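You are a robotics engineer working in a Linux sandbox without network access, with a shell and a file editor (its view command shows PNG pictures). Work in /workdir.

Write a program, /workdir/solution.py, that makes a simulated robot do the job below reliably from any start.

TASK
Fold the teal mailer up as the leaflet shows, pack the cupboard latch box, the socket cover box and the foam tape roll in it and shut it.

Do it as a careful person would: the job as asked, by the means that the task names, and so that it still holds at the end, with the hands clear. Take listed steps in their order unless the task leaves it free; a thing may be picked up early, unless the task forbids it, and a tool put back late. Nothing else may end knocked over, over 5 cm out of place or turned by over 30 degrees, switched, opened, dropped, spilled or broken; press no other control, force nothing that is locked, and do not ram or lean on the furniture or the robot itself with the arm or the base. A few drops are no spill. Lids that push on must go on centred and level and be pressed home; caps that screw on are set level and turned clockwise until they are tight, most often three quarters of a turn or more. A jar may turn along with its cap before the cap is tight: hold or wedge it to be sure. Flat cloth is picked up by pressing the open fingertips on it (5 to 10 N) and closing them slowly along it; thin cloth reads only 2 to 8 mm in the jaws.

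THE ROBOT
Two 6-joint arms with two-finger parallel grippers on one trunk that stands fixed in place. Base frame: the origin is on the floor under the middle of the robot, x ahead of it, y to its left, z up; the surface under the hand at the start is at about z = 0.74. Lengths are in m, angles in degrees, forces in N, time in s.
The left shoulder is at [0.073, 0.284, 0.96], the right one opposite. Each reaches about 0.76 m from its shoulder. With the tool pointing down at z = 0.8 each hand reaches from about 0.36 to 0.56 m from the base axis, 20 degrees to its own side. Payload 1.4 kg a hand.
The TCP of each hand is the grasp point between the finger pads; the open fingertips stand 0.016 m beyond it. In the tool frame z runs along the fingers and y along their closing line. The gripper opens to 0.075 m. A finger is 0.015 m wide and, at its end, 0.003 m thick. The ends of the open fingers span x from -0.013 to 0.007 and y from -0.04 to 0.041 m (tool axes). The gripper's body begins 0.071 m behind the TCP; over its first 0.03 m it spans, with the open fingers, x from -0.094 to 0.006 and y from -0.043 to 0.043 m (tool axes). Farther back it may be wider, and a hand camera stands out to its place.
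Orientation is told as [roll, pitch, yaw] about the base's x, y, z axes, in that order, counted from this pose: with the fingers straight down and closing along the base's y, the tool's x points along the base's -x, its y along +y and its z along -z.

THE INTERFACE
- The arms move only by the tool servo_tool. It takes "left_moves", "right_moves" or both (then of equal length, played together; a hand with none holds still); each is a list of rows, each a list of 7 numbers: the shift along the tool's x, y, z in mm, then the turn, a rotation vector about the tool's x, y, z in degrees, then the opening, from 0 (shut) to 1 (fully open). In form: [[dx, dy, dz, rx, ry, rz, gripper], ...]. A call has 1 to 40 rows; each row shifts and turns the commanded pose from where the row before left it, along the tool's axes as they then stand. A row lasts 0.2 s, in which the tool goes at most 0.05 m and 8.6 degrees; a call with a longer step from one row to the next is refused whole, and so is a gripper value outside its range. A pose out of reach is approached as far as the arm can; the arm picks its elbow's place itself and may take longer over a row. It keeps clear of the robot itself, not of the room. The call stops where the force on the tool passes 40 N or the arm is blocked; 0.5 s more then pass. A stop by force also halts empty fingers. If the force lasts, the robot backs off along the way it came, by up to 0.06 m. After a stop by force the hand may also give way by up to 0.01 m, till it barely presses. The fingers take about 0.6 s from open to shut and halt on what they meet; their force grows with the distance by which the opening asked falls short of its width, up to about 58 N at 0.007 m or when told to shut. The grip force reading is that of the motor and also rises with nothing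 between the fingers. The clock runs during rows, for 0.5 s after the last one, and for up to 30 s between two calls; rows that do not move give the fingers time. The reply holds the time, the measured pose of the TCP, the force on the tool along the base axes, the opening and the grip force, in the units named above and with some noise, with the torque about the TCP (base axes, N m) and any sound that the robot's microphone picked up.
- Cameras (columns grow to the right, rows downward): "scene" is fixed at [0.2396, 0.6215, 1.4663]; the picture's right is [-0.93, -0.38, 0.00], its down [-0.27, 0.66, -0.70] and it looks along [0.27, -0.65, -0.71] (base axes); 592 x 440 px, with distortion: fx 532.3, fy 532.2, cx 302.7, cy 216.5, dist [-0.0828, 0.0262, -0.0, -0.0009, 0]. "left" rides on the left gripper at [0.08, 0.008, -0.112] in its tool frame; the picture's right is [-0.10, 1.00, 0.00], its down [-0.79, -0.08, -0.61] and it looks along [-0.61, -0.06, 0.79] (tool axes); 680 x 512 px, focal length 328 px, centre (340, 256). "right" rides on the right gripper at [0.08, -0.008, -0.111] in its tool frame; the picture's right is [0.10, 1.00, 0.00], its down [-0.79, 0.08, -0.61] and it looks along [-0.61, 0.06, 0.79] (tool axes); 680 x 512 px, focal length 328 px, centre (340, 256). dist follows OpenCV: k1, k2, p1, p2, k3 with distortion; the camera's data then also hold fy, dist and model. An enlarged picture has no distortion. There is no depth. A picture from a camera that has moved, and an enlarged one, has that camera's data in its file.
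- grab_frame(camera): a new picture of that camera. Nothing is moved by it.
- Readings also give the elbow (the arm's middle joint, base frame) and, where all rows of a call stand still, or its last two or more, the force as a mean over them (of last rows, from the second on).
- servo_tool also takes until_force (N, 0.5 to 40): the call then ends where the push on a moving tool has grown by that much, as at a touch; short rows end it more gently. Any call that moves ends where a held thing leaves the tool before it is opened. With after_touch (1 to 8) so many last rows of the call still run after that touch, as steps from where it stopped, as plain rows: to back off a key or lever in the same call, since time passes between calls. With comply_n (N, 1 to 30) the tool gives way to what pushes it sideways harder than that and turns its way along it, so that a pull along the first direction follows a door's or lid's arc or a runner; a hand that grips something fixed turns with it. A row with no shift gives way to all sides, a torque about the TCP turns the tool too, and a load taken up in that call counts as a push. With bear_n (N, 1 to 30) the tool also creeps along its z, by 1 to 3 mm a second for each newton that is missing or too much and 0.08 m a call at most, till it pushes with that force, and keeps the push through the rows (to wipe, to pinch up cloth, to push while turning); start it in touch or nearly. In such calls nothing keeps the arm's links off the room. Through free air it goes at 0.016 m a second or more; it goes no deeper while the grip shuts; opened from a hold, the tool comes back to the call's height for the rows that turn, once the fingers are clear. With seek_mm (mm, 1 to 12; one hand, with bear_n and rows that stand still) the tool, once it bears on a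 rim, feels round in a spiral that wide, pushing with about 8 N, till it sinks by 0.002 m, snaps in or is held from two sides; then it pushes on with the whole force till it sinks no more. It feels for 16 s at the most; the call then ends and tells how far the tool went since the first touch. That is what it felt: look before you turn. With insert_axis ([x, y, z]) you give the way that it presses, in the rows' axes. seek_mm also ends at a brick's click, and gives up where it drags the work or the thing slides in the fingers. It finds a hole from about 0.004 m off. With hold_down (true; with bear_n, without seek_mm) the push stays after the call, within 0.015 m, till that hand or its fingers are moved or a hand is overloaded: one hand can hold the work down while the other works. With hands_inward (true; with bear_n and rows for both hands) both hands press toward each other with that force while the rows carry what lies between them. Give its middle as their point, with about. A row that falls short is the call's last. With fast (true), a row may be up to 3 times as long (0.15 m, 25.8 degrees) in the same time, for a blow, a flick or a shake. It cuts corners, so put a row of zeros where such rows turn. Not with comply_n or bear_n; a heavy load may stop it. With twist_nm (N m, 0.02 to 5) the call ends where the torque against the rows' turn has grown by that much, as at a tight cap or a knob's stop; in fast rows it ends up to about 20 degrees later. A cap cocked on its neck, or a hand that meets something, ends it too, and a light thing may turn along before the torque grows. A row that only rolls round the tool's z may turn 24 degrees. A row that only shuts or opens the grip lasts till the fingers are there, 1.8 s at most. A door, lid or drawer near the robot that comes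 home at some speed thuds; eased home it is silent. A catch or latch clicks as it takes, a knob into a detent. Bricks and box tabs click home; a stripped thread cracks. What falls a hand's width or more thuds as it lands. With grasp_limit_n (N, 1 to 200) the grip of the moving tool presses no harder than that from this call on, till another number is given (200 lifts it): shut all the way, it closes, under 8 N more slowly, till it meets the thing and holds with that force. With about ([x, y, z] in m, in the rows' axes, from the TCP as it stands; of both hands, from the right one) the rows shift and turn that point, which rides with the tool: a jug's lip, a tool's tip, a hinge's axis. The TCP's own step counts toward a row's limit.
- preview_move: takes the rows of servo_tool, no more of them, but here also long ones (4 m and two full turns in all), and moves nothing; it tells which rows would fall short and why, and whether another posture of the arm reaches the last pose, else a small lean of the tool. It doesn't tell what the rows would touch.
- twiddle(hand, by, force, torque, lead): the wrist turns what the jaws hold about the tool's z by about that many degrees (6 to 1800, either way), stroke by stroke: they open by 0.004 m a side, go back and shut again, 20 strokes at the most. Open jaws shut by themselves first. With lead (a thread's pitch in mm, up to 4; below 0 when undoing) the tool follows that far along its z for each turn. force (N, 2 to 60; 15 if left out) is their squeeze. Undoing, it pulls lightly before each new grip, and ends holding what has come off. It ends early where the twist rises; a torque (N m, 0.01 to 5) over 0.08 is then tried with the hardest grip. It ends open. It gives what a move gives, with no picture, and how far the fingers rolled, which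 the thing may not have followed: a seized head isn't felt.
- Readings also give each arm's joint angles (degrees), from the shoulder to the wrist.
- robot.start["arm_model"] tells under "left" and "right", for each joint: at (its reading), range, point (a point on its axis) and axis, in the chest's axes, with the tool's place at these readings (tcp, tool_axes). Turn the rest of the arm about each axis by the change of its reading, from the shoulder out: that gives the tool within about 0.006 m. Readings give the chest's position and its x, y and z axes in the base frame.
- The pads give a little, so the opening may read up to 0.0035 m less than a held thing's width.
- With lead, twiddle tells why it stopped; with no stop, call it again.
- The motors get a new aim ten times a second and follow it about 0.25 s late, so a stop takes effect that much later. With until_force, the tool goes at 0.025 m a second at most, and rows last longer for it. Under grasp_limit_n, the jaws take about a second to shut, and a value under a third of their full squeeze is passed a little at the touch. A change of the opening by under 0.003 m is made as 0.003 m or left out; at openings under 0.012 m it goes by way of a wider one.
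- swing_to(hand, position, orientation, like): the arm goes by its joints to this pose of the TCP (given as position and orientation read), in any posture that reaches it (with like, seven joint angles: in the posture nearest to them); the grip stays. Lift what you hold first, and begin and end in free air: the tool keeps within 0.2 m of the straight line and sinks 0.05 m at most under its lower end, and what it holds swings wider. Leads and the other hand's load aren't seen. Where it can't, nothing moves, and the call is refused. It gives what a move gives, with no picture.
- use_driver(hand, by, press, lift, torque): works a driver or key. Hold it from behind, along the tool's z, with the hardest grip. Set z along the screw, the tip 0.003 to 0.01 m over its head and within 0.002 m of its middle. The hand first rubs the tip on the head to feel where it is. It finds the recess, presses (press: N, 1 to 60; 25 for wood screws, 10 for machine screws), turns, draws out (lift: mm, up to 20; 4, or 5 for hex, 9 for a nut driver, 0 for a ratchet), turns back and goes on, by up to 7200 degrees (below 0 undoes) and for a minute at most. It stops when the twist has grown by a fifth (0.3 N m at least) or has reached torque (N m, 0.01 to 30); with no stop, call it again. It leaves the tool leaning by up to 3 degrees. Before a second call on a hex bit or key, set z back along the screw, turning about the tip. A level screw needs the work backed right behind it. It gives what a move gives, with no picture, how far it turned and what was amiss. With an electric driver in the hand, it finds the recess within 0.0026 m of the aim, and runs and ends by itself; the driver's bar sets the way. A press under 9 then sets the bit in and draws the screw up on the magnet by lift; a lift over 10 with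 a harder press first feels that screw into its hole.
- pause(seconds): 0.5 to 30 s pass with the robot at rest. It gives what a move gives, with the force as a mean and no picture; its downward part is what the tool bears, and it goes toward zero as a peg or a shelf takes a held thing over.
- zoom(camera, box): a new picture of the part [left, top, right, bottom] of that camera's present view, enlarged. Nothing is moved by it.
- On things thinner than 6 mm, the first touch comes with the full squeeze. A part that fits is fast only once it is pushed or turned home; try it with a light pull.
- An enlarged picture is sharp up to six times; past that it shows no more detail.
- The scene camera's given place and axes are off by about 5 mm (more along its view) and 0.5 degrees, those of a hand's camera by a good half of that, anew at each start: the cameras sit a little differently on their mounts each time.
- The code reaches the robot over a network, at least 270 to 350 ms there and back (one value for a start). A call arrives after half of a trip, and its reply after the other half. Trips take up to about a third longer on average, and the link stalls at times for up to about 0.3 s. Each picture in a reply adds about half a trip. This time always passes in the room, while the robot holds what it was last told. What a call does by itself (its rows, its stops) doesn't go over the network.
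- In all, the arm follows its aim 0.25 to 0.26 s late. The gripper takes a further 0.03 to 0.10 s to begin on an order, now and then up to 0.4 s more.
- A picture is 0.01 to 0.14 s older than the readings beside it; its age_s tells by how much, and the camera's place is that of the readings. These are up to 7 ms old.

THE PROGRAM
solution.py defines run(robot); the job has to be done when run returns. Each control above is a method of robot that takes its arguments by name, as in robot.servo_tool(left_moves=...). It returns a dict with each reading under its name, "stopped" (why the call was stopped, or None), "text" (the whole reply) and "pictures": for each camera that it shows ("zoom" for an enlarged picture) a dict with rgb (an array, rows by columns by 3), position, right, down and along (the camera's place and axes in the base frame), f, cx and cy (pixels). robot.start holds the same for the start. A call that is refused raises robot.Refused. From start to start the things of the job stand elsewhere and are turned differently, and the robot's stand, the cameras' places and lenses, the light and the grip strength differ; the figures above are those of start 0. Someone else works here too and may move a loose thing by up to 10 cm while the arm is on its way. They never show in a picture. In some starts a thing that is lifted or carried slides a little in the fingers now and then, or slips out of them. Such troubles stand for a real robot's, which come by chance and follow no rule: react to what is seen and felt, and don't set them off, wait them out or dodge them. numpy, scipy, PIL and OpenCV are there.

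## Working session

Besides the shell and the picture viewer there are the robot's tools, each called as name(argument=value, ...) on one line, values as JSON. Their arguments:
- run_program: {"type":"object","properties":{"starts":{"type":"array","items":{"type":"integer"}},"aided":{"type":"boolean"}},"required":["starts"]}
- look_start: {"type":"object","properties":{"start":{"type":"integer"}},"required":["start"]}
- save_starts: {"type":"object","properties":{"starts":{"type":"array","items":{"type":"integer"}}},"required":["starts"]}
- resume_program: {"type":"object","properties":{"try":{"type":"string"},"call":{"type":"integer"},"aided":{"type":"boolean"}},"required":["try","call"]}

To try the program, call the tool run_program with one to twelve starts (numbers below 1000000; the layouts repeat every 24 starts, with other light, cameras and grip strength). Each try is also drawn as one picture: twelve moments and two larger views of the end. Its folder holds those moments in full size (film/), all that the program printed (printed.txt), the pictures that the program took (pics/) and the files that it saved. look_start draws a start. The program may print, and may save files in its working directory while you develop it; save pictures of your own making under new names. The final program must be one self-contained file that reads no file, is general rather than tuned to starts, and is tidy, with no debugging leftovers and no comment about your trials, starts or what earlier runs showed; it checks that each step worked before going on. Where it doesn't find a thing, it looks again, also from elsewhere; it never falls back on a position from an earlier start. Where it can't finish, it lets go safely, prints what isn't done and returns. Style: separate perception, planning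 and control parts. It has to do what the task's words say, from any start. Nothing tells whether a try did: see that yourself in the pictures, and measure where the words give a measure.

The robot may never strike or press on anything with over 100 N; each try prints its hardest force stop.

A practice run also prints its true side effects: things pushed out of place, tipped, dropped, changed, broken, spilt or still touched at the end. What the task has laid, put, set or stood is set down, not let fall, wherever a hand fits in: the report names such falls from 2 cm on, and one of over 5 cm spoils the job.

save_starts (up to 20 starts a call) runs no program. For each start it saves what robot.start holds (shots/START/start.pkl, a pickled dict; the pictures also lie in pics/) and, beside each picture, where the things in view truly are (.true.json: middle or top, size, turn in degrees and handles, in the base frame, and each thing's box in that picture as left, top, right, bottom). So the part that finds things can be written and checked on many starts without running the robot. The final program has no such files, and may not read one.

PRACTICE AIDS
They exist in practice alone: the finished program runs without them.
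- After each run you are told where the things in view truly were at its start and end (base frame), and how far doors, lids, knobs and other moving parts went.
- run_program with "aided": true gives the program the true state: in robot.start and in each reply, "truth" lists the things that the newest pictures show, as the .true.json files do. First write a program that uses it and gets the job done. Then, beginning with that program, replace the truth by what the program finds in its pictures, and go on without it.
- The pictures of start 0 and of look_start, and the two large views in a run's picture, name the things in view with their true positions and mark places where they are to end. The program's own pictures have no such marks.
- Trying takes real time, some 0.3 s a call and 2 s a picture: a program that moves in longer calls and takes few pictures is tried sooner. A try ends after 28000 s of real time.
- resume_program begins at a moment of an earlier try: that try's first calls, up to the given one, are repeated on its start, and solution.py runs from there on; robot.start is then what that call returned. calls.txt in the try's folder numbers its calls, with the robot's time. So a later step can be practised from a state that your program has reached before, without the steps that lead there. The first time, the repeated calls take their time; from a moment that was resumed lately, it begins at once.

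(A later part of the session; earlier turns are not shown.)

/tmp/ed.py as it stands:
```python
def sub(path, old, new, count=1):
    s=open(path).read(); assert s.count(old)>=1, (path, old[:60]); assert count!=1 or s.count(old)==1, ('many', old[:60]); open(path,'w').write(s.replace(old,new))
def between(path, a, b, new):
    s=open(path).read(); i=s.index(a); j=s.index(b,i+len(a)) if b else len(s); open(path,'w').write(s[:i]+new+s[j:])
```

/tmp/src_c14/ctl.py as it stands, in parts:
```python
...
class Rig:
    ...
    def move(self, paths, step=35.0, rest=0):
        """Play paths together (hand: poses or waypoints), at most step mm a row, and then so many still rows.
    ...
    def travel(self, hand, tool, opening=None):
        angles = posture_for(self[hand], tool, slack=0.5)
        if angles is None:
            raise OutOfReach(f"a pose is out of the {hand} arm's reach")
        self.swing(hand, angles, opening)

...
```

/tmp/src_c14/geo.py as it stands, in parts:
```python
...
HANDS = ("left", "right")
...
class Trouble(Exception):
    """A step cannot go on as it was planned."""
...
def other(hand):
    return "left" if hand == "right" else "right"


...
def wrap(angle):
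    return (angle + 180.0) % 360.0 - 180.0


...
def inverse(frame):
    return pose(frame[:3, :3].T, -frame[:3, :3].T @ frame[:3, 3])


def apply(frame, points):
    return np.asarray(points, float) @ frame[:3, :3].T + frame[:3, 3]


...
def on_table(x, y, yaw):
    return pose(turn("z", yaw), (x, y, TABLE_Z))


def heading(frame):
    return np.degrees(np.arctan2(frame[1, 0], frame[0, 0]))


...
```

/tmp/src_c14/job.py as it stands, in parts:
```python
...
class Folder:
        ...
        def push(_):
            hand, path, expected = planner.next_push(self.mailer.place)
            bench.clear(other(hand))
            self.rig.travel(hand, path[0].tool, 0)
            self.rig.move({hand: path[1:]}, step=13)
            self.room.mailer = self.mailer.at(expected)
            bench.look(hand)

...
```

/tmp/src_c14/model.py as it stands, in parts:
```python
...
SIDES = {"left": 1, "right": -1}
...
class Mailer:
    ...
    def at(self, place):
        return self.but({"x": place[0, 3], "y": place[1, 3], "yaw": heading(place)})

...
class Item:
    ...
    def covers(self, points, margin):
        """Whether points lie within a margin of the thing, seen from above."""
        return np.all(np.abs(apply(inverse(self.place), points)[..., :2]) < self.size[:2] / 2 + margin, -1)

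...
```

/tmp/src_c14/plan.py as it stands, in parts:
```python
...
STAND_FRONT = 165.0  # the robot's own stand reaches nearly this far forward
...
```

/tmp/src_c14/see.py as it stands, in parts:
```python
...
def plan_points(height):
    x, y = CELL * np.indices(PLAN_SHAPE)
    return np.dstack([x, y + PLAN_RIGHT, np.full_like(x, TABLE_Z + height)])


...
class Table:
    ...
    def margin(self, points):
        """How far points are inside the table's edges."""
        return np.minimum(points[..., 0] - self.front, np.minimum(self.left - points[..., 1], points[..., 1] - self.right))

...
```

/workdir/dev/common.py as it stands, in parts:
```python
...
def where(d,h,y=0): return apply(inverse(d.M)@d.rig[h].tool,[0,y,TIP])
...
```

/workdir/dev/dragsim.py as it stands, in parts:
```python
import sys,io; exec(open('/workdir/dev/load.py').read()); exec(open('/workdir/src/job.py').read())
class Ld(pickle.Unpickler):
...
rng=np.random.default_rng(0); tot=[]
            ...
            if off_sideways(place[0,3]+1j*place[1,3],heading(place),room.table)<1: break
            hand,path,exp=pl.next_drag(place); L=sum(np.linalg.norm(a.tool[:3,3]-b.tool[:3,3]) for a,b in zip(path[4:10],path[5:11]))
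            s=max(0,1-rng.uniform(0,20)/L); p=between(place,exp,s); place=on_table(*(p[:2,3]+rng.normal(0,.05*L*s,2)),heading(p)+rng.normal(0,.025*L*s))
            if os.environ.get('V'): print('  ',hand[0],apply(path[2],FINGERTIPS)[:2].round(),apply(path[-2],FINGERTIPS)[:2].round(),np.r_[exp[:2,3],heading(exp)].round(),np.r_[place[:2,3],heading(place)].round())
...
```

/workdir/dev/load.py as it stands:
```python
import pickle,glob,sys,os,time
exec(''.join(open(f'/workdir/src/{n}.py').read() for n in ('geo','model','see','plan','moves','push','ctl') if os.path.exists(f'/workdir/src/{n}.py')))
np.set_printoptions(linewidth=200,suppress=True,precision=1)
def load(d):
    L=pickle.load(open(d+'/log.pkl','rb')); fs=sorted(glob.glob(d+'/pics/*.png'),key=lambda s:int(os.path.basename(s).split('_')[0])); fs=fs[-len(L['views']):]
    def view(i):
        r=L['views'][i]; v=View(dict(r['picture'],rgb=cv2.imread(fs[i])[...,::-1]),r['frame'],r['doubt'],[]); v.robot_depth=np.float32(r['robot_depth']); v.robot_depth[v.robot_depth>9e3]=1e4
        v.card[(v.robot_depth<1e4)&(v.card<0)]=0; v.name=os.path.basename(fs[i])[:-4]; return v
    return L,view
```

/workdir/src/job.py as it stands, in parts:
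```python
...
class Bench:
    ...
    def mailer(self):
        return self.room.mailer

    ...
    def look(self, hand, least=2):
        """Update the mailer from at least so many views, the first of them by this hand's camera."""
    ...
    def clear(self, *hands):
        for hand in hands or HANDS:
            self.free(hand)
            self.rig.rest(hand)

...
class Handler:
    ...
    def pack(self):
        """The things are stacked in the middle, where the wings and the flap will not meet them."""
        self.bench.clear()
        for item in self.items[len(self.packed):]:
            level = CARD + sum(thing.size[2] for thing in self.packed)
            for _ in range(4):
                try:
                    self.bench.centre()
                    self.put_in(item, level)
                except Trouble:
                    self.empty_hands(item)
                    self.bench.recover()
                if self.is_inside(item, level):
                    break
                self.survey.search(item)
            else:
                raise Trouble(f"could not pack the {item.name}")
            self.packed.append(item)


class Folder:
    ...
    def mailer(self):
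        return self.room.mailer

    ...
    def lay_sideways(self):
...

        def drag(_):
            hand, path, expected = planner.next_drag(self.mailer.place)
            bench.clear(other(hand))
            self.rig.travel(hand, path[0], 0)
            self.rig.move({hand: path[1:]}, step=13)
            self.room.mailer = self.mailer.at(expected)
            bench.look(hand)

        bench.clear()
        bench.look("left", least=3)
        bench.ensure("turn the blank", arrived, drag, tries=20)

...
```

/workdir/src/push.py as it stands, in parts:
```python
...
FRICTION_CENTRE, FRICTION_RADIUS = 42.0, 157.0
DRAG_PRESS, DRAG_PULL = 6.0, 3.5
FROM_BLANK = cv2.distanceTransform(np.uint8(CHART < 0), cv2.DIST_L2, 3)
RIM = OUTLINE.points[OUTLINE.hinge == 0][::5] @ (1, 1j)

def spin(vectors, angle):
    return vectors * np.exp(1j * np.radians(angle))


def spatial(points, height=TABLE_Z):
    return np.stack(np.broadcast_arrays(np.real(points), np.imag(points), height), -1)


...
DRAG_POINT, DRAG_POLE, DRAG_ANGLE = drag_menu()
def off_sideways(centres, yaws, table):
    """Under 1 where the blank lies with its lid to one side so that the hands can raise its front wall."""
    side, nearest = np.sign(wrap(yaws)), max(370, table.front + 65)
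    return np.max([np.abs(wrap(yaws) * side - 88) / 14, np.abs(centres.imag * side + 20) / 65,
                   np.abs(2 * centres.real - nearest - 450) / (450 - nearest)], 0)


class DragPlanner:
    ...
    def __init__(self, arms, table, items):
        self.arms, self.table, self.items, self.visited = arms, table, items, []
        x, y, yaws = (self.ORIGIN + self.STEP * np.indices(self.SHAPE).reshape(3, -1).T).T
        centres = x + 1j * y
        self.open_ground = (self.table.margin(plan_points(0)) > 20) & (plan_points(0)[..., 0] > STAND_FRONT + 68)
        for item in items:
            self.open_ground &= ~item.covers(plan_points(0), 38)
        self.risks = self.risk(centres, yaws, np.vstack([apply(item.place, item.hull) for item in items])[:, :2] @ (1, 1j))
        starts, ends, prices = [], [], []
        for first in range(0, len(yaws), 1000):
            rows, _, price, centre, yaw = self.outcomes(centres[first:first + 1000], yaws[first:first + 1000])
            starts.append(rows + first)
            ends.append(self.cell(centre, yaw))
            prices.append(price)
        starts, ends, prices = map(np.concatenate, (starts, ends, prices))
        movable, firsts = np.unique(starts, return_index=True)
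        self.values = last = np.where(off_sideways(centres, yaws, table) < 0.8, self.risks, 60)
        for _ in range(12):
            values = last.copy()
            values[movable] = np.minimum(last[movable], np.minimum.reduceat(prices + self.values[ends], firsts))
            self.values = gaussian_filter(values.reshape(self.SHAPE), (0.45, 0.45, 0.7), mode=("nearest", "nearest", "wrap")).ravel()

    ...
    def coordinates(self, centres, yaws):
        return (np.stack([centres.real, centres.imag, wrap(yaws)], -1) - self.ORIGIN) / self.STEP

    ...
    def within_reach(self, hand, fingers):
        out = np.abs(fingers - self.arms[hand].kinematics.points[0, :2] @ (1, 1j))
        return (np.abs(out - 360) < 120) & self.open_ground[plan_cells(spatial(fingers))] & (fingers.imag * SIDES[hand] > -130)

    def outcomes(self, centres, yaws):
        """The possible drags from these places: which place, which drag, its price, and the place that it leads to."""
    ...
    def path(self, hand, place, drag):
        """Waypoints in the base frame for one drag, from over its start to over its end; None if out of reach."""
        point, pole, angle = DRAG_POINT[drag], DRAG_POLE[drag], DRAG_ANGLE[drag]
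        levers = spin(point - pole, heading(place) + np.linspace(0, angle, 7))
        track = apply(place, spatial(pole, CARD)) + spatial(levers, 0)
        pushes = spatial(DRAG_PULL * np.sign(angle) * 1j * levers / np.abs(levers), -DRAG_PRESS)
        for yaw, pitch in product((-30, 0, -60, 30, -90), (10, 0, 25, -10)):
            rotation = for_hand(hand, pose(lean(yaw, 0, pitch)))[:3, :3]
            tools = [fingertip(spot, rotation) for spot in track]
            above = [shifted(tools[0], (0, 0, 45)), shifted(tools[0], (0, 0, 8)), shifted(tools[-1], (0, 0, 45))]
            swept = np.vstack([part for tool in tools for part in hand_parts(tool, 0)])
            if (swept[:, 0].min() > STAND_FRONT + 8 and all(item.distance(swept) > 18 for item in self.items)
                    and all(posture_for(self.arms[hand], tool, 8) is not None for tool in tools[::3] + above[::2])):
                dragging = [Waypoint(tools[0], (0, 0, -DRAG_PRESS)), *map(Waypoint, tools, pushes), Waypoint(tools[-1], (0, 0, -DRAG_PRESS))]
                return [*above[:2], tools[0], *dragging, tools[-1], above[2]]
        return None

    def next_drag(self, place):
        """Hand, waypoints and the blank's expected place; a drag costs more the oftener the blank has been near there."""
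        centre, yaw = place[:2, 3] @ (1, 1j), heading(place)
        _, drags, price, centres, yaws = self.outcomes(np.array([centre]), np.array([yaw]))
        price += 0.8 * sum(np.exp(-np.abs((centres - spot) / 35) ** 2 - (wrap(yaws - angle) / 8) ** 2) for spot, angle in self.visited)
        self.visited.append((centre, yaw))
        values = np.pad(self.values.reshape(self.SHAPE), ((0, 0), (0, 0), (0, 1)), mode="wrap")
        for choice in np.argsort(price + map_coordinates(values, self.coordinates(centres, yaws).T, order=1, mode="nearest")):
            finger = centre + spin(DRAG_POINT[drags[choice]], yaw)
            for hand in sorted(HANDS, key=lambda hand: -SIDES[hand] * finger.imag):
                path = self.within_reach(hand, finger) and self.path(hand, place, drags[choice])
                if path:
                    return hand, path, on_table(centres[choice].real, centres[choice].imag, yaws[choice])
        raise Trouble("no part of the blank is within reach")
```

run_program(starts=[52,60,65,56,62,57], aided=true)

```text
start 52: the program ran to its end; ended at 241 s after 165 calls; force stops 0; side effects: none; picture: runs/075_start52/film.png
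truly, at the start (base frame, m): teal mailer middle [0.487, 0.087, 0.741], turned -151.0 degrees; cupboard latch box middle [0.403, 0.36, 0.749], turned -57.0 degrees; teal mailer inside top [0.489, 0.083, 0.743], turned -151.0 degrees; socket cover box middle [0.292, -0.254, 0.748], turned 103.0 degrees; foam tape roll middle [0.516, -0.43, 0.748], turned -46.0 degrees; teal mailer right front ear middle [0.344, 0.111, 0.741], turned to -0.0 degrees (shut 90.0, open 0.0); teal mailer right outer wall middle [0.373, 0.025, 0.741], turned to -0.0 degrees (shut 90.0, open 0.0); teal mailer right wall top middle [0.338, 0.006, 0.741], turned to 0.0 degrees (shut 90.0, open 0.0); teal mailer front wall middle [0.444, 0.166, 0.741], turned to 0.0 degrees (shut 90.0, open 0.0); teal mailer right inner wall middle [0.303, -0.013, 0.741], turned to 0.0 degrees (shut 90.0, open 0.0); teal mailer right back ear middle [0.43, -0.046, 0.741], turned to 0.0 degrees (shut 90.0, open 0.0); teal mailer right lid wing middle [0.477, -0.122, 0.741], turned to 0.0 degrees (shut 90.0, open 0.0); teal mailer left front ear middle [0.544, 0.22, 0.741], turned to -0.0 degrees (shut 90.0, open 0.0); teal mailer back wall middle [0.53, 0.007, 0.741], turned to -0.0 degrees (shut 90.0, open 0.0); teal mailer left outer wall middle [0.601, 0.149, 0.741], turned to -0.0 degrees (shut 90.0, open 0.0); teal mailer lid middle [0.573, -0.071, 0.741], turned to -0.0 degrees (shut 90.0, open 0.0)
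truly, at the end (base frame, m): teal mailer middle [0.408, 0.032, 0.742], turned -169.0 degrees; cupboard latch box middle [0.391, 0.484, 0.749], turned -180.0 degrees; teal mailer inside top [0.408, 0.028, 0.743], turned -169.0 degrees; foam tape roll middle [0.387, -0.49, 0.748], turned -46.0 degrees; teal mailer right lid wing middle [0.334, -0.164, 0.742], turned to -0.0 degrees (shut 90.0, open 0.0); teal mailer right back ear middle [0.312, -0.077, 0.742], turned to 0.1 degrees (shut 90.0, open 0.0); teal mailer lid middle [0.441, -0.144, 0.742], turned to -0.0 degrees (shut 90.0, open 0.0); teal mailer tuck flap middle [0.457, -0.228, 0.742], turned to 0.2 degrees (shut 90.0, open 0.0); teal mailer back wall middle [0.425, -0.057, 0.742], turned to 0.0 degrees (shut 90.0, open 0.0); teal mailer right outer wall middle [0.28, 0.007, 0.742], turned to -0.0 degrees (shut 90.0, open 0.0); teal mailer right wall top middle [0.241, 0.0, 0.742], turned to 0.0 degrees (shut 90.0, open 0.0); teal mailer right inner wall middle [0.202, -0.007, 0.741], turned to 0.0 degrees (shut 90.0, open 0.0); teal mailer left lid wing middle [0.548, -0.123, 0.742], turned to 0.1 degrees (shut 90.0, open 0.0); teal mailer front wall middle [0.391, 0.12, 0.742], turned to 0.0 degrees (shut 90.0, open 0.0); teal mailer right front ear middle [0.279, 0.098, 0.742], turned to 0.1 degrees (shut 90.0, open 0.0); teal mailer left back ear middle [0.536, -0.034, 0.742], turned to 0.0 degrees (shut 90.0, open 0.0)
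truly, parts that move: teal mailer right front ear turns from 90 (shut) to 0 (open) degrees: -0 at the start, -0 to 0.1 on the way, 0.1 at the end; teal mailer right outer wall turns from 90 (shut) to 0 (open) degrees: -0 at the start, -0 to -0 on the way, -0 at the end; teal mailer right wall top turns from 90 (shut) to 0 (open) degrees: 0 at the start, 0 to 0 on the way, 0 at the end; teal mailer front wall turns from 90 (shut) to 0 (open) degrees: 0 at the start, 0 to 0 on the way, 0 at the end; teal mailer right inner wall turns from 90 (shut) to 0 (open) degrees: 0 at the start, 0 to 0 on the way, 0 at the end; teal mailer right back ear turns from 90 (shut) to 0 (open) degrees: 0 at the start, 0 to 0.1 on the way, 0.1 at the end; teal mailer right lid wing turns from 90 (shut) to 0 (open) degrees: 0 at the start, 0 to 0 on the way, -0 at the end; teal mailer left front ear turns from 90 (shut) to 0 (open) degrees: -0 at the start, -0 to -0 on the way, -0 at the end
241 DONE

start 60: the program ran to its end; ended at 258 s after 181 calls; force stops 0; side effects: none; picture: runs/075_start60/film.png
truly, at the start (base frame, m): teal mailer middle [0.43, -0.122, 0.741], turned -81.0 degrees; cupboard latch box middle [0.514, 0.366, 0.749], turned -165.0 degrees; teal mailer inside top [0.434, -0.121, 0.743], turned -81.0 degrees; socket cover box middle [0.459, -0.463, 0.748], turned 156.0 degrees; foam tape roll middle [0.6, -0.406, 0.748], turned 82.0 degrees; teal mailer left front ear middle [0.323, -0.023, 0.741], turned to -0.0 degrees (shut 90.0, open 0.0); teal mailer left wall top middle [0.402, 0.046, 0.741], turned to 0.0 degrees (shut 90.0, open 0.0); teal mailer left inner wall middle [0.396, 0.085, 0.741], turned to 0.0 degrees (shut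 90.0, open 0.0); teal mailer left outer wall middle [0.409, 0.007, 0.741], turned to -0.0 degrees (shut 90.0, open 0.0); teal mailer front wall middle [0.341, -0.136, 0.741], turned to -0.0 degrees (shut 90.0, open 0.0); teal mailer left back ear middle [0.499, 0.005, 0.741], turned to 0.0 degrees (shut 90.0, open 0.0); teal mailer back wall middle [0.519, -0.107, 0.741], turned to -0.0 degrees (shut 90.0, open 0.0); teal mailer right front ear middle [0.36, -0.248, 0.741], turned to -0.0 degrees (shut 90.0, open 0.0); teal mailer left lid wing middle [0.589, 0.015, 0.741], turned to 0.0 degrees (shut 90.0, open 0.0); teal mailer right outer wall middle [0.451, -0.25, 0.741], turned to -0.0 degrees (shut 90.0, open 0.0); teal mailer lid middle [0.607, -0.092, 0.741], turned to -0.0 degrees (shut 90.0, open 0.0)
truly, at the end (base frame, m): teal mailer middle [0.412, -0.019, 0.742], turned -14.0 degrees; cupboard latch box middle [0.421, 0.486, 0.749], turned 180.0 degrees; teal mailer inside top [0.413, -0.015, 0.743], turned -14.0 degrees; socket cover box middle [0.459, -0.463, 0.748], turned 156.0 degrees; foam tape roll middle [0.383, -0.531, 0.748], turned 81.0 degrees; teal mailer lid middle [0.457, 0.155, 0.741], turned to 0.0 degrees (shut 90.0, open 0.0); teal mailer back wall middle [0.435, 0.069, 0.742], turned to -0.0 degrees (shut 90.0, open 0.0); teal mailer tuck flap middle [0.478, 0.237, 0.742], turned to 0.1 degrees (shut 90.0, open 0.0); teal mailer left lid wing middle [0.351, 0.181, 0.742], turned to 0.1 degrees (shut 90.0, open 0.0); teal mailer right lid wing middle [0.562, 0.127, 0.742], turned to 0.1 degrees (shut 90.0, open 0.0); teal mailer left back ear middle [0.324, 0.095, 0.742], turned to 0.1 degrees (shut 90.0, open 0.0); teal mailer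 right back ear middle [0.545, 0.039, 0.742], turned to 0.2 degrees (shut 90.0, open 0.0); teal mailer left outer wall middle [0.286, 0.013, 0.741], turned to -0.4 degrees (shut 90.0, open 0.0); teal mailer right outer wall middle [0.538, -0.052, 0.742], turned to -0.0 degrees (shut 90.0, open 0.0); teal mailer left wall top middle [0.248, 0.023, 0.741], turned to 0.0 degrees (shut 90.0, open 0.0); teal mailer right wall top middle [0.577, -0.061, 0.742], turned to 0.1 degrees (shut 90.0, open 0.0)
truly, parts that move: teal mailer left front ear turns from 90 (shut) to 0 (open) degrees: -0 at the start, -0 to -0 on the way, 0 at the end; teal mailer left wall top turns from 90 (shut) to 0 (open) degrees: 0 at the start, 0 to 0 on the way, 0 at the end; teal mailer left inner wall turns from 90 (shut) to 0 (open) degrees: 0 at the start, 0 to 0 on the way, 0 at the end; teal mailer left outer wall turns from 90 (shut) to 0 (open) degrees: -0 at the start, -0.4 to -0 on the way, -0.4 at the end; teal mailer front wall turns from 90 (shut) to 0 (open) degrees: -0 at the start, -0 to -0 on the way, 0 at the end; teal mailer left back ear turns from 90 (shut) to 0 (open) degrees: 0 at the start, 0 to 0.1 on the way, 0.1 at the end; teal mailer back wall turns from 90 (shut) to 0 (open) degrees: -0 at the start, -0 to -0 on the way, -0 at the end; teal mailer right front ear turns from 90 (shut) to 0 (open) degrees: -0 at the start, -0 to 0.1 on the way, -0 at the end
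258 DONE

start 65: the program ran to its end; ended at 296 s after 203 calls; force stops 0; side effects: none; picture: runs/075_start65/film.png
truly, at the start (base frame, m): teal mailer middle [0.455, -0.011, 0.741], turned 125.0 degrees; cupboard latch box middle [0.441, 0.298, 0.749], turned -16.0 degrees; teal mailer inside top [0.452, -0.013, 0.743], turned 125.0 degrees; socket cover box middle [0.23, -0.325, 0.748], turned -100.0 degrees; foam tape roll middle [0.525, -0.406, 0.748], turned 116.0 degrees; teal mailer right back ear middle [0.317, 0.032, 0.741], turned to 0.0 degrees (shut 90.0, open 0.0); teal mailer right lid wing middle [0.246, -0.023, 0.741], turned to 0.0 degrees (shut 90.0, open 0.0); teal mailer right wall top middle [0.358, 0.129, 0.741], turned to 0.0 degrees (shut 90.0, open 0.0); teal mailer right outer wall middle [0.381, 0.096, 0.741], turned to -0.0 degrees (shut 90.0, open 0.0); teal mailer right inner wall middle [0.336, 0.161, 0.741], turned to 0.0 degrees (shut 90.0, open 0.0); teal mailer left lid wing middle [0.37, -0.202, 0.741], turned to 0.0 degrees (shut 90.0, open 0.0); teal mailer back wall middle [0.381, -0.062, 0.741], turned to -0.0 degrees (shut 90.0, open 0.0); teal mailer lid middle [0.308, -0.113, 0.741], turned to -0.0 degrees (shut 90.0, open 0.0); teal mailer tuck flap middle [0.238, -0.162, 0.741], turned to -0.0 degrees (shut 90.0, open 0.0); teal mailer right front ear middle [0.463, 0.134, 0.741], turned to -0.0 degrees (shut 90.0, open 0.0); teal mailer left back ear middle [0.447, -0.155, 0.741], turned to 0.0 degrees (shut 90.0, open 0.0)
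truly, at the end (base frame, m): teal mailer middle [0.377, -0.022, 0.742], turned 170.0 degrees; cupboard latch box middle [0.384, 0.487, 0.749], turned 0.0 degrees; teal mailer inside top [0.376, -0.026, 0.743], turned 170.0 degrees; socket cover box middle [0.269, -0.489, 0.748], turned -179.0 degrees; foam tape roll middle [0.385, -0.488, 0.748], turned 116.0 degrees; teal mailer left lid wing middle [0.453, -0.217, 0.741], turned to -0.0 degrees (shut 90.0, open 0.0); teal mailer left back ear middle [0.474, -0.13, 0.742], turned to 0.1 degrees (shut 90.0, open 0.0); teal mailer lid middle [0.345, -0.198, 0.742], turned to 0.0 degrees (shut 90.0, open 0.0); teal mailer back wall middle [0.361, -0.111, 0.742], turned to -0.0 degrees (shut 90.0, open 0.0); teal mailer tuck flap middle [0.33, -0.282, 0.742], turned to 0.0 degrees (shut 90.0, open 0.0); teal mailer left outer wall middle [0.505, -0.045, 0.742], turned to 0.0 degrees (shut 90.0, open 0.0); teal mailer left wall top middle [0.544, -0.052, 0.742], turned to 0.0 degrees (shut 90.0, open 0.0); teal mailer left inner wall middle [0.583, -0.059, 0.742], turned to 0.0 degrees (shut 90.0, open 0.0); teal mailer right lid wing middle [0.238, -0.178, 0.742], turned to 0.1 degrees (shut 90.0, open 0.0); teal mailer right back ear middle [0.249, -0.089, 0.742], turned to 0.0 degrees (shut 90.0, open 0.0); teal mailer left front ear middle [0.505, 0.046, 0.742], turned to 0.0 degrees (shut 90.0, open 0.0)
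truly, parts that move: teal mailer right back ear turns from 90 (shut) to 0 (open) degrees: 0 at the start, 0 to 0 on the way, 0 at the end; teal mailer right lid wing turns from 90 (shut) to 0 (open) degrees: 0 at the start, 0 to 0.1 on the way, 0.1 at the end; teal mailer right wall top turns from 90 (shut) to 0 (open) degrees: 0 at the start, 0 to 0.3 on the way, 0.2 at the end; teal mailer right outer wall turns from 90 (shut) to 0 (open) degrees: -0 at the start, -0 to -0 on the way, 0 at the end; teal mailer right inner wall turns from 90 (shut) to 0 (open) degrees: 0 at the start, 0 to 0 on the way, -0 at the end; teal mailer left lid wing turns from 90 (shut) to 0 (open) degrees: 0 at the start, 0 to 0 on the way, -0 at the end; teal mailer back wall turns from 90 (shut) to 0 (open) degrees: -0 at the start, -0 to -0 on the way, -0 at the end; teal mailer lid turns from 90 (shut) to 0 (open) degrees: -0 at the start, -0 to -0 on the way, 0 at the end
296 DONE

start 56: the program ran to its end; ended at 267 s after 185 calls; force stops 0; side effects: none; picture: runs/075_start56/film.png
truly, at the start (base frame, m): teal mailer middle [0.338, -0.077, 0.741], turned -113.0 degrees; cupboard latch box middle [0.374, 0.323, 0.749], turned -86.0 degrees; teal mailer inside top [0.342, -0.079, 0.743], turned -113.0 degrees; socket cover box middle [0.646, -0.38, 0.748], turned -23.0 degrees; foam tape roll middle [0.426, -0.379, 0.748], turned 160.0 degrees; teal mailer left front ear middle [0.302, 0.063, 0.741], turned to -0.0 degrees (shut 90.0, open 0.0); teal mailer front wall middle [0.255, -0.041, 0.741], turned to -0.0 degrees (shut 90.0, open 0.0); teal mailer left outer wall middle [0.39, 0.042, 0.741], turned to -0.0 degrees (shut 90.0, open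 0.0); teal mailer left wall top middle [0.406, 0.079, 0.741], turned to 0.0 degrees (shut 90.0, open 0.0); teal mailer right front ear middle [0.211, -0.146, 0.741], turned to -0.0 degrees (shut 90.0, open 0.0); teal mailer left inner wall middle [0.421, 0.115, 0.741], turned to 0.0 degrees (shut 90.0, open 0.0); teal mailer right wall top middle [0.271, -0.233, 0.741], turned to 0.0 degrees (shut 90.0, open 0.0); teal mailer right outer wall middle [0.287, -0.196, 0.741], turned to -0.0 degrees (shut 90.0, open 0.0); teal mailer right back ear middle [0.375, -0.217, 0.741], turned to 0.0 degrees (shut 90.0, open 0.0); teal mailer right inner wall middle [0.255, -0.269, 0.741], turned to 0.0 degrees (shut 90.0, open 0.0); teal mailer left back ear middle [0.465, -0.008, 0.741], turned to 0.0 degrees (shut 90.0, open 0.0)
truly, at the end (base frame, m): teal mailer middle [0.393, 0.042, 0.741], turned -174.0 degrees; cupboard latch box middle [0.389, 0.485, 0.749], turned 179.0 degrees; teal mailer inside top [0.393, 0.038, 0.743], turned -174.0 degrees; socket cover box middle [0.391, -0.487, 0.748], turned 0.0 degrees; foam tape roll middle [0.509, -0.469, 0.748], turned 160.0 degrees; teal mailer front wall middle [0.384, 0.132, 0.741], turned to 0.0 degrees (shut 90.0, open 0.0); teal mailer right front ear middle [0.271, 0.119, 0.742], turned to 0.1 degrees (shut 90.0, open 0.0); teal mailer left front ear middle [0.497, 0.142, 0.742], turned to 0.1 degrees (shut 90.0, open 0.0); teal mailer right outer wall middle [0.264, 0.029, 0.742], turned to 0.0 degrees (shut 90.0, open 0.0); teal mailer left outer wall middle [0.522, 0.055, 0.742], turned to 0.0 degrees (shut 90.0, open 0.0); teal mailer back wall middle [0.402, -0.048, 0.741], turned to 0.0 degrees (shut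 90.0, open 0.0); teal mailer right wall top middle [0.224, 0.025, 0.742], turned to 0.0 degrees (shut 90.0, open 0.0); teal mailer left wall top middle [0.562, 0.059, 0.742], turned to 0.0 degrees (shut 90.0, open 0.0); teal mailer tuck flap middle [0.42, -0.221, 0.742], turned to 0.1 degrees (shut 90.0, open 0.0); teal mailer right back ear middle [0.289, -0.058, 0.742], turned to 0.1 degrees (shut 90.0, open 0.0); teal mailer left back ear middle [0.515, -0.035, 0.742], turned to 0.1 degrees (shut 90.0, open 0.0)
truly, parts that move: teal mailer left front ear turns from 90 (shut) to 0 (open) degrees: -0 at the start, -0 to 0.1 on the way, 0.1 at the end; teal mailer front wall turns from 90 (shut) to 0 (open) degrees: -0 at the start, -0 to -0 on the way, 0 at the end; teal mailer left outer wall turns from 90 (shut) to 0 (open) degrees: -0 at the start, -0 to -0 on the way, 0 at the end; teal mailer left wall top turns from 90 (shut) to 0 (open) degrees: 0 at the start, 0 to 0 on the way, 0 at the end; teal mailer right front ear turns from 90 (shut) to 0 (open) degrees: -0 at the start, -0 to 0.1 on the way, 0.1 at the end; teal mailer left inner wall turns from 90 (shut) to 0 (open) degrees: 0 at the start, 0 to 0 on the way, 0 at the end; teal mailer right wall top turns from 90 (shut) to 0 (open) degrees: 0 at the start, 0 to 0 on the way, 0 at the end; teal mailer right outer wall turns from 90 (shut) to 0 (open) degrees: -0 at the start, -0 to -0 on the way, 0 at the end
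266 DONE

start 62: the program ran to its end; ended at 258 s after 210 calls; force stops 0; side effects: none; picture: runs/075_start62/film.png
truly, at the start (base frame, m): teal mailer middle [0.277, -0.155, 0.741], turned -106.0 degrees; cupboard latch box middle [0.423, 0.257, 0.749], turned 126.0 degrees; teal mailer inside top [0.281, -0.156, 0.743], turned -106.0 degrees; socket cover box middle [0.523, -0.365, 0.748], turned -102.0 degrees; foam tape roll middle [0.561, -0.473, 0.748], turned -120.0 degrees; teal mailer left front ear middle [0.223, -0.021, 0.741], turned to -0.0 degrees (shut 90.0, open 0.0); teal mailer left outer wall middle [0.313, -0.031, 0.741], turned to -0.0 degrees (shut 90.0, open 0.0); teal mailer left wall top middle [0.324, 0.008, 0.741], turned to 0.0 degrees (shut 90.0, open 0.0); teal mailer left inner wall middle [0.335, 0.045, 0.741], turned to 0.0 degrees (shut 90.0, open 0.0); teal mailer front wall middle [0.19, -0.13, 0.741], turned to -0.0 degrees (shut 90.0, open 0.0); teal mailer left back ear middle [0.394, -0.071, 0.741], turned to 0.0 degrees (shut 90.0, open 0.0); teal mailer right back ear middle [0.33, -0.29, 0.741], turned to 0.0 degrees (shut 90.0, open 0.0); teal mailer right lid wing middle [0.418, -0.31, 0.741], turned to 0.0 degrees (shut 90.0, open 0.0); teal mailer right outer wall middle [0.24, -0.28, 0.741], turned to -0.0 degrees (shut 90.0, open 0.0); teal mailer right wall top middle [0.229, -0.318, 0.741], turned to 0.0 degrees (shut 90.0, open 0.0); teal mailer back wall middle [0.364, -0.181, 0.741], turned to -0.0 degrees (shut 90.0, open 0.0)
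truly, at the end (base frame, m): teal mailer middle [0.315, -0.119, 0.742], turned -119.0 degrees; cupboard latch box middle [0.387, 0.442, 0.749], turned 180.0 degrees; teal mailer inside top [0.318, -0.121, 0.743], turned -119.0 degrees; socket cover box middle [0.386, -0.486, 0.748], turned -179.0 degrees; teal mailer right back ear middle [0.337, -0.262, 0.742], turned to 0.0 degrees (shut 90.0, open 0.0); teal mailer right lid wing middle [0.418, -0.301, 0.742], turned to 0.0 degrees (shut 90.0, open 0.0); teal mailer right wall top middle [0.232, -0.267, 0.742], turned to 0.0 degrees (shut 90.0, open 0.0); teal mailer right outer wall middle [0.252, -0.232, 0.742], turned to -0.0 degrees (shut 90.0, open 0.0); teal mailer right inner wall middle [0.213, -0.301, 0.742], turned to 0.0 degrees (shut 90.0, open 0.0); teal mailer back wall middle [0.394, -0.163, 0.742], turned to -0.0 degrees (shut 90.0, open 0.0); teal mailer lid middle [0.472, -0.206, 0.742], turned to 0.0 degrees (shut 90.0, open 0.0); teal mailer tuck flap middle [0.546, -0.248, 0.742], turned to 0.0 degrees (shut 90.0, open 0.0); teal mailer left inner wall middle [0.417, 0.064, 0.742], turned to 0.1 degrees (shut 90.0, open 0.0); teal mailer front wall middle [0.236, -0.075, 0.742], turned to 0.0 degrees (shut 90.0, open 0.0); teal mailer left back ear middle [0.448, -0.063, 0.742], turned to 0.0 degrees (shut 90.0, open 0.0); teal mailer left lid wing middle [0.524, -0.111, 0.742], turned to 0.0 degrees (shut 90.0, open 0.0)
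truly, parts that move: teal mailer left front ear turns from 90 (shut) to 0 (open) degrees: -0 at the start, -0 to -0 on the way, 0 at the end; teal mailer left outer wall turns from 90 (shut) to 0 (open) degrees: -0 at the start, -0 to -0 on the way, 0 at the end; teal mailer left wall top turns from 90 (shut) to 0 (open) degrees: 0 at the start, 0 to 0 on the way, -0 at the end; teal mailer left inner wall turns from 90 (shut) to 0 (open) degrees: 0 at the start, 0 to 0.1 on the way, 0.1 at the end; teal mailer front wall turns from 90 (shut) to 0 (open) degrees: -0 at the start, -0 to -0 on the way, 0 at the end; teal mailer left back ear turns from 90 (shut) to 0 (open) degrees: 0 at the start, 0 to 0 on the way, 0 at the end; teal mailer right back ear turns from 90 (shut) to 0 (open) degrees: 0 at the start, 0 to 0 on the way, 0 at the end; teal mailer right lid wing turns from 90 (shut) to 0 (open) degrees: 0 at the start, 0 to 0 on the way, 0 at the end
249 FAILED in 3

start 57: the program ran to its end; ended at 272 s after 197 calls; force stops 0; side effects: none; picture: runs/075_start57/film.png
truly, at the start (base frame, m): teal mailer middle [0.438, -0.071, 0.741], turned -89.0 degrees; cupboard latch box middle [0.394, 0.411, 0.749], turned 21.0 degrees; teal mailer inside top [0.442, -0.071, 0.743], turned -89.0 degrees; socket cover box middle [0.618, -0.295, 0.748], turned -68.0 degrees; foam tape roll middle [0.293, -0.255, 0.748], turned -163.0 degrees; teal mailer left front ear middle [0.346, 0.041, 0.741], turned to -0.0 degrees (shut 90.0, open 0.0); teal mailer right wall top middle [0.441, -0.241, 0.741], turned to 0.0 degrees (shut 90.0, open 0.0); teal mailer right inner wall middle [0.442, -0.28, 0.741], turned to 0.0 degrees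 (shut 90.0, open 0.0); teal mailer right front ear middle [0.351, -0.186, 0.741], turned to -0.0 degrees (shut 90.0, open 0.0); teal mailer right outer wall middle [0.44, -0.201, 0.741], turned to -0.0 degrees (shut 90.0, open 0.0); teal mailer left wall top middle [0.434, 0.099, 0.741], turned to 0.0 degrees (shut 90.0, open 0.0); teal mailer left outer wall middle [0.435, 0.059, 0.741], turned to -0.0 degrees (shut 90.0, open 0.0); teal mailer left inner wall middle [0.434, 0.138, 0.741], turned to 0.0 degrees (shut 90.0, open 0.0); teal mailer front wall middle [0.347, -0.073, 0.741], turned to -0.0 degrees (shut 90.0, open 0.0); teal mailer right back ear middle [0.529, -0.183, 0.741], turned to 0.0 degrees (shut 90.0, open 0.0); teal mailer left back ear middle [0.524, 0.045, 0.741], turned to 0.0 degrees (shut 90.0, open 0.0)
truly, at the end (base frame, m): teal mailer middle [0.392, 0.022, 0.742], turned -166.0 degrees; cupboard latch box middle [0.388, 0.484, 0.749], turned 1.0 degrees; teal mailer inside top [0.393, 0.018, 0.743], turned -166.0 degrees; teal mailer right lid wing middle [0.33, -0.179, 0.742], turned to -0.0 degrees (shut 90.0, open 0.0); teal mailer right back ear middle [0.303, -0.093, 0.742], turned to 0.1 degrees (shut 90.0, open 0.0); teal mailer lid middle [0.436, -0.152, 0.742], turned to 0.0 degrees (shut 90.0, open 0.0); teal mailer back wall middle [0.414, -0.066, 0.742], turned to -0.0 degrees (shut 90.0, open 0.0); teal mailer right outer wall middle [0.266, -0.01, 0.742], turned to 0.0 degrees (shut 90.0, open 0.0); teal mailer tuck flap middle [0.457, -0.235, 0.742], turned to 0.1 degrees (shut 90.0, open 0.0); teal mailer right wall top middle [0.227, -0.02, 0.742], turned to 0.0 degrees (shut 90.0, open 0.0); teal mailer right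 inner wall middle [0.189, -0.03, 0.742], turned to 0.0 degrees (shut 90.0, open 0.0); teal mailer left lid wing middle [0.542, -0.125, 0.742], turned to 0.1 degrees (shut 90.0, open 0.0); teal mailer right front ear middle [0.259, 0.08, 0.742], turned to 0.1 degrees (shut 90.0, open 0.0); teal mailer left back ear middle [0.524, -0.037, 0.742], turned to 0.0 degrees (shut 90.0, open 0.0); teal mailer front wall middle [0.37, 0.109, 0.742], turned to 0.0 degrees (shut 90.0, open 0.0); teal mailer left front ear middle [0.48, 0.136, 0.742], turned to 0.0 degrees (shut 90.0, open 0.0)
truly, parts that move: teal mailer left front ear turns from 90 (shut) to 0 (open) degrees: -0 at the start, -0 to -0 on the way, 0 at the end; teal mailer right wall top turns from 90 (shut) to 0 (open) degrees: 0 at the start, 0 to 0 on the way, 0 at the end; teal mailer right inner wall turns from 90 (shut) to 0 (open) degrees: 0 at the start, 0 to 0 on the way, 0 at the end; teal mailer right front ear turns from 90 (shut) to 0 (open) degrees: -0 at the start, -0 to 0.1 on the way, 0.1 at the end; teal mailer right outer wall turns from 90 (shut) to 0 (open) degrees: -0 at the start, -0 to -0 on the way, 0 at the end; teal mailer left wall top turns from 90 (shut) to 0 (open) degrees: 0 at the start, 0 to 0 on the way, 0 at the end; teal mailer left outer wall turns from 90 (shut) to 0 (open) degrees: -0 at the start, -0 to -0 on the way, 0 at the end; teal mailer left inner wall turns from 90 (shut) to 0 (open) degrees: 0 at the start, 0 to 0 on the way, 0 at the end
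272 DONE
```

```bash
cd /workdir; cat > dev/drags.py <<'E'
exec(open('/workdir/dev/load.py').read())
for d in sorted(glob.glob(f'/workdir/runs/{sys.argv[1]}*')):
    L=pickle.load(open(d+'/log.pkl','rb')); prev=None; print(d[14:])
    for l in L['looks']:
        if l['step']!=3: continue
        if prev is not None:
            P=on_table(*prev); M=inverse(P)@on_table(*l['guess'][:3]); c=DRAG_POLE-spin(DRAG_POLE,DRAG_ANGLE); err=np.abs(c-(M[0,3]+1j*M[1,3]))+np.abs(wrap(DRAG_ANGLE-heading(M))); k=err.argmin()
            if err[k]<.01:
                f=lambda v: apply(on_table(*v[:3]),spatial(DRAG_POINT[k],0))[:2]
                print(' ',l['hand'][0],DRAG_POINT[k],'at',f(prev).round(),'spot exp',(f(l['guess'])-f(prev)).round(),'got',(f(l['estimate'])-f(prev)).round(),'yaw',round(DRAG_ANGLE[k]),round(float(wrap(l['estimate'][2]-prev[2]))))
        prev=l['estimate'][:3]
E
python3 dev/drags.py 075; sed -n '/== 3/,$p' runs/075_start62/log.txt | cut -c1-150 | head -30
```

```text
075_start52
  r (180-110j) at [ 474. -122.] spot exp [-182.  -50.] got [-141.  -44.] yaw -27 -18
075_start56
  l (-88+105j) at [297.  54.] spot exp [177.  60.] got [152.  54.] yaw -34 -30
  r (180-110j) at [ 438. -235.] spot exp [-158.  100.] got [-150.   89.] yaw -33 -28
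  l (-90+0j) at [353. 138.] spot exp [35. -5.] got [32. -4.] yaw -6 -4
075_start57
  r (-88-105j) at [ 350. -177.] spot exp [-81. 169.] got [-75. 161.] yaw -35 -31
  l (-88+105j) at [380. 166.] spot exp [119.  -9.] got [95. -7.] yaw -21 -17
  r (180-110j) at [ 498. -184.] spot exp [-186.   19.] got [-169.    5.] yaw -34 -28
075_start60
  r (40+0j) at [ 468. -115.] spot exp [-69. -12.] got [-42.  -8.] yaw 0 0
  r -205j at [ 422. -332.] spot exp [ 71. 176.] got [ 63. 126.] yaw 16 11
  r (-88-105j) at [ 367. -144.] spot exp [118.  20.] got [88. 14.] yaw 19 16
  r (-90+0j) at [391. -48.] spot exp [  33. -115.] got [ 22. -84.] yaw 19 10
  r (-88-105j) at [ 492. -202.] spot exp [31. 17.] got [30. 14.] yaw 6 5
  l (180+110j) at [513. 155.] spot exp [-118.   17.] got [-105.   21.] yaw 21 17
  l (180+0j) at [511. 138.] spot exp [-68.  17.] got [-56.  19.] yaw 13 6
075_start62
  l 205j at [334.  41.] spot exp [116.  29.] got [82. 21.] yaw -19 -13
075_start65
  l (-88-105j) at [467. 126.] spot exp [-181.  -47.] got [-139.  -24.] yaw 34 23
  l (-90+0j) at [418.  48.] spot exp [-34.   9.] got [-22.  10.] yaw 6 2
  r (180+110j) at [ 357. -231.] spot exp [69.  9.] got [43.  5.] yaw 13 8
  l (-88-105j) at [301. 103.] spot exp [-23. -27.] got [-12. -12.] yaw 6 2
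  r (180+110j) at [ 399. -234.] spot exp [67. 21.] got [52. 15.] yaw 13 10
226 == 3 lay the blank sideways
233 look#0 n180 l3 0.1s [ 277. -156.  -16.] 
245 look#1 n186 l2 0.1s [ 316. -117.  -29.] 
249   preview 189 right hand would fall short: row 24 (row 24: the arm would meet the robot's body; short by 0.005 m and 1.0 degrees; no clear posture
249 TROUBLE 189 the right arm would meet the robot or a joint's end
249   preview 190 right hand would fall short: row 25 (row 25: the arm would meet the robot's body; short by 0.005 m and 1.0 degrees; no clear posture
249 TROUBLE 190 the right arm would meet the robot or a joint's end
249   preview 191 right hand would fall short: row 27 (row 27: the arm would meet the robot's body; short by 0.01 m and 0.0 degrees; no clear posture 
249 TROUBLE 191 the right arm would meet the robot or a joint's end
249   preview 192 right hand would fall short: row 25 (row 25: the arm would meet the robot's body; short by 0.008 m and 0.0 degrees; no clear posture
249 TROUBLE 192 the right arm would meet the robot or a joint's end
249   preview 193 right hand would fall short: row 27 (row 27: the arm would meet the robot's body; short by 0.004 m and 1.0 degrees; no clear posture
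249 TROUBLE 193 the right arm would meet the robot or a joint's end
249   preview 194 right hand would fall short: row 28 (row 28: the arm would meet the robot's body; short by 0.01 m and 0.0 degrees; no clear posture 
249 TROUBLE 194 the right arm would meet the robot or a joint's end
249   preview 195 right hand would fall short: row 28 (row 28: the arm would meet the robot's body; short by 0.011 m and 0.0 degrees; no clear posture
249 TROUBLE 195 the right arm would meet the robot or a joint's end
249   preview 196 right hand would fall short: row 26 (row 26: the arm would meet the robot's body; short by 0.008 m and 0.0 degrees; no clear posture
249 TROUBLE 196 the right arm would meet the robot or a joint's end
249   preview 197 right hand would fall short: row 28 (row 28: the arm would meet the robot's body; short by 0.006 m and 1.0 degrees; no clear posture
249 TROUBLE 197 the right arm would meet the robot or a joint's end
249   preview 198 right hand would fall short: row 29 (row 29: the arm would meet the robot's body; short by 0.011 m and 0.0 degrees; no clear posture
249 TROUBLE 198 the right arm would meet the robot or a joint's end
249   preview 199 right hand would fall short: row 30 (row 30: the arm would meet the robot's body; short by 0.01 m and 0.0 degrees; no clear posture 
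249 TROUBLE 199 the right arm would meet the robot or a joint's end
249   preview 200 right hand would fall short: row 28 (row 28: the arm would meet the robot's body; short by 0.009 m and 0.0 degrees; no clear posture
249 TROUBLE 200 the right arm would meet the robot or a joint's end
249 TROUBLE 200 the right arm finds no way to a pose
249 look#2 n203 l3 0.1s [ 315. -120.  -29.] 
249   preview 204 right hand would fall short: row 24 (row 24: the arm would meet the robot's body; short by 0.007 m and 2.0 degrees; no clear posture
```

```bash
cd /workdir; cat > /tmp/e.py <<'E'
exec(open('/tmp/ed.py').read())
sub('src/push.py','DRAG_PRESS, DRAG_PULL = 6.0, 3.5\n','DRAG_PRESS, DRAG_PULL = 6.0, 3.5\nDRAG_SLIP = 1.14  # the fingertip has to go this much farther than the card\n')
sub('src/push.py','''        self.open_ground = (self.table.margin(plan_points(0)) > 20) & (plan_points(0)[..., 0] > STAND_FRONT + 68)
        for item in items:
            self.open_ground &= ~item.covers(plan_points(0), 38)
''','''        ground = plan_points(0)
        self.open_ground = (table.margin(ground) > 20) & (ground[..., 0] > STAND_FRONT + 75) & (np.hypot(*ground.T[:2]).T > 285)
        for item in items:
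            self.open_ground &= ~item.covers(ground, 38)
''')
sub('src/push.py','''        self.values = last = np.where(off_sideways(centres, yaws, table) < 0.8, self.risks, 60)
''','''        off = off_sideways(centres, yaws, table)
        self.values = last = np.where(off < 0.8, self.risks + off, 60)
''')
sub('src/push.py','np.linspace(0, angle, 7))','np.linspace(0, DRAG_SLIP * angle, 7))')
sub('src/push.py','''        for yaw, pitch in product((-30, 0, -60, 30, -90), (10, 0, 25, -10)):
''','''        for yaw, pitch in product((-30, 0, -60, 30, -90), (0, 12, -12, 25)):
''')
between('src/push.py','    def next_drag(self, place):',None,'''    def next_drags(self, place):
        """The best drag for each spot and hand, in order of merit: hand, waypoints, and the blank's expected place."""
        centre, yaw = place[:2, 3] @ (1, 1j), heading(place)
        _, drags, price, centres, yaws = self.outcomes(np.array([centre]), np.array([yaw]))
        for spot, angle in self.visited:
            price += 0.8 * np.exp(-np.abs((centres - spot) / 35) ** 2 - (wrap(yaws - angle) / 8) ** 2)
        self.visited.append((centre, yaw))
        values, offered = np.pad(self.values.reshape(self.SHAPE), ((0, 0), (0, 0), (0, 1)), mode="wrap"), set()
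        for choice in np.argsort(price + map_coordinates(values, self.coordinates(centres, yaws).T, order=1, mode="nearest")):
            finger = centre + spin(DRAG_POINT[drags[choice]], yaw)
            for hand in sorted(HANDS, key=lambda hand: -SIDES[hand] * finger.imag):
                path = (hand, finger) not in offered and self.within_reach(hand, finger) and self.path(hand, place, drags[choice])
                if path:
                    offered.add((hand, finger))
                    yield hand, path, on_table(centres[choice].real, centres[choice].imag, yaws[choice])
''')
between('src/job.py','        def drag(_):','        bench.clear()\n        bench.look("left", least=3)','''        def drag(_):
            for hand, path, expected in planner.next_drags(self.mailer.place):
                with suppress(OutOfReach):
                    bench.clear(other(hand))
                    self.rig.travel(hand, path[0], 0)
                    self.rig.move({hand: path[1:]}, step=13)
                    self.room.mailer = self.mailer.at(between(self.mailer.place, expected, 0.95))
                    return bench.look(hand)
            raise Trouble("no part of the blank is within reach")

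''')
sub('dev/dragsim.py','hand,path,exp=pl.next_drag(place)','hand,path,exp=next(pl.next_drags(place))')
sub('dev/dragsim.py','s=max(0,1-rng.uniform(0,20)/L)','s=max(0,1.14*rng.uniform(.78,1)-rng.uniform(0,18)/L)')
E
python3 /tmp/e.py; sed -i 's/between(self.mailer.place, expected, 0.95)/expected/' src/job.py; (python3 dev/dragsim.py $(cut -d' ' -f1-12 /tmp/layouts.txt) > /tmp/a.txt &  python3 dev/dragsim.py $(cut -d' ' -f13-24 /tmp/layouts.txt) > /tmp/b.txt; wait); cat /tmp/a.txt /tmp/b.txt | awk '{$1=substr($1,10); print}' | sed 's/\[[^]]*\] front//' | tr '\n' ';'
```

```text
0  184 [3, 3, 3] 5s;25  284 [2, 2, 2] 5s;26  332 [2, 2, 1] 4s;3  232 [3, 3, 3] 5s;28  232 [1, 1, 1] 5s;5  280 [3, 2, 3] 4s;30  232 [3, 2, 3] 4s;7  176 [1, 1, 1] 4s;8  232 [2, 2, 2] 4s;33  232 [3, 3, 3] 4s;34  232 [3, 4, 3] 5s;11  236 [3, 3, 3] 5s; 2.361111111111111 max 4;36  332 [6, 4, 7] 3s;13  184 [2, 3, 2] 5s;38  184 [3, 3, 4] 5s;15  232 [4, 4, 3] 4s;16  180 [4, 3, 3] 4s;41  188 [20, 11, 20] 5s;42  280 [2, 2, 2] 4s;19  232 [5, 4, 3] 5s;44  232 [3, 3, 3] 4s;21  184 [3, 4, 3] 4s;46  184 [1, 2, 2] 5s;23  184 [4, 3, 3] 4s; 4.388888888888889 max 20;
```

```bash
cd /workdir; grep -n "TROUBLE\|stopped in" runs/070_start{34,42,25,33,41,30,38,46,36}/log.txt | grep -v "left the tool\|~" | cut -c10-170; sed -n '/== 14/,$p' runs/070_start41/log.txt | cut -c1-160
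```

```text
start34/log.txt:108:945 TROUBLE 558 stopped in row 11 (right hand): the force on the tool passed its limit at 41 N
start34/log.txt:125:1021 TROUBLE 619 the socket cover box is out of reach
start42/log.txt:35:328 TROUBLE 217 stopped in row 10 (left hand): the force on the tool passed its limit at 40 N
start42/log.txt:115:951 TROUBLE 576 stopped in row 10 (right hand): the force on the tool passed its limit at 40 N
start42/log.txt:126:998 TROUBLE 611 stopped in row 1 (right hand): the force on the tool passed its limit at 40 N
start25/log.txt:33:304 TROUBLE 206 stopped in row 14 (right hand): the arm was blocked (hand on something outside)
start33/log.txt:27:273 TROUBLE 182 stopped in row 26 (right hand): the force on the tool passed its limit at 40 N
start33/log.txt:92:822 TROUBLE 501 stopped in row 1 (left hand): the force on the tool passed its limit at 40 N
start41/log.txt:33:351 TROUBLE 223 stopped in row 16 (right hand): the force on the tool passed its limit at 40 N
start30/log.txt:154:1130 TROUBLE 722 the left arm would meet the robot or a joint's end
start36/log.txt:108:1043 TROUBLE 613 stopped in row 1 (left hand): the force on the tool passed its limit at 40 N
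1287 == 14 shut the lid
1301 look#65 n802 l1 0.2s [397.   5.   1.]  ERR LT=7 LW=4 LI=-6
1314   anchor 809 r False [8.7 0.3] -> [2.8 0.5] False
1314 look#66 n811 r2 0.1s [398.   5.   1.]  ERR LT=7 LI=-6
1360 look#67 n841 r3 5.1s [398.   3.   1.] lid=88 flap=91 LW=97 RW=95 ERR LT=7 LI=-6 flap=-6
1378 CK 15 848
1378 DONE
```

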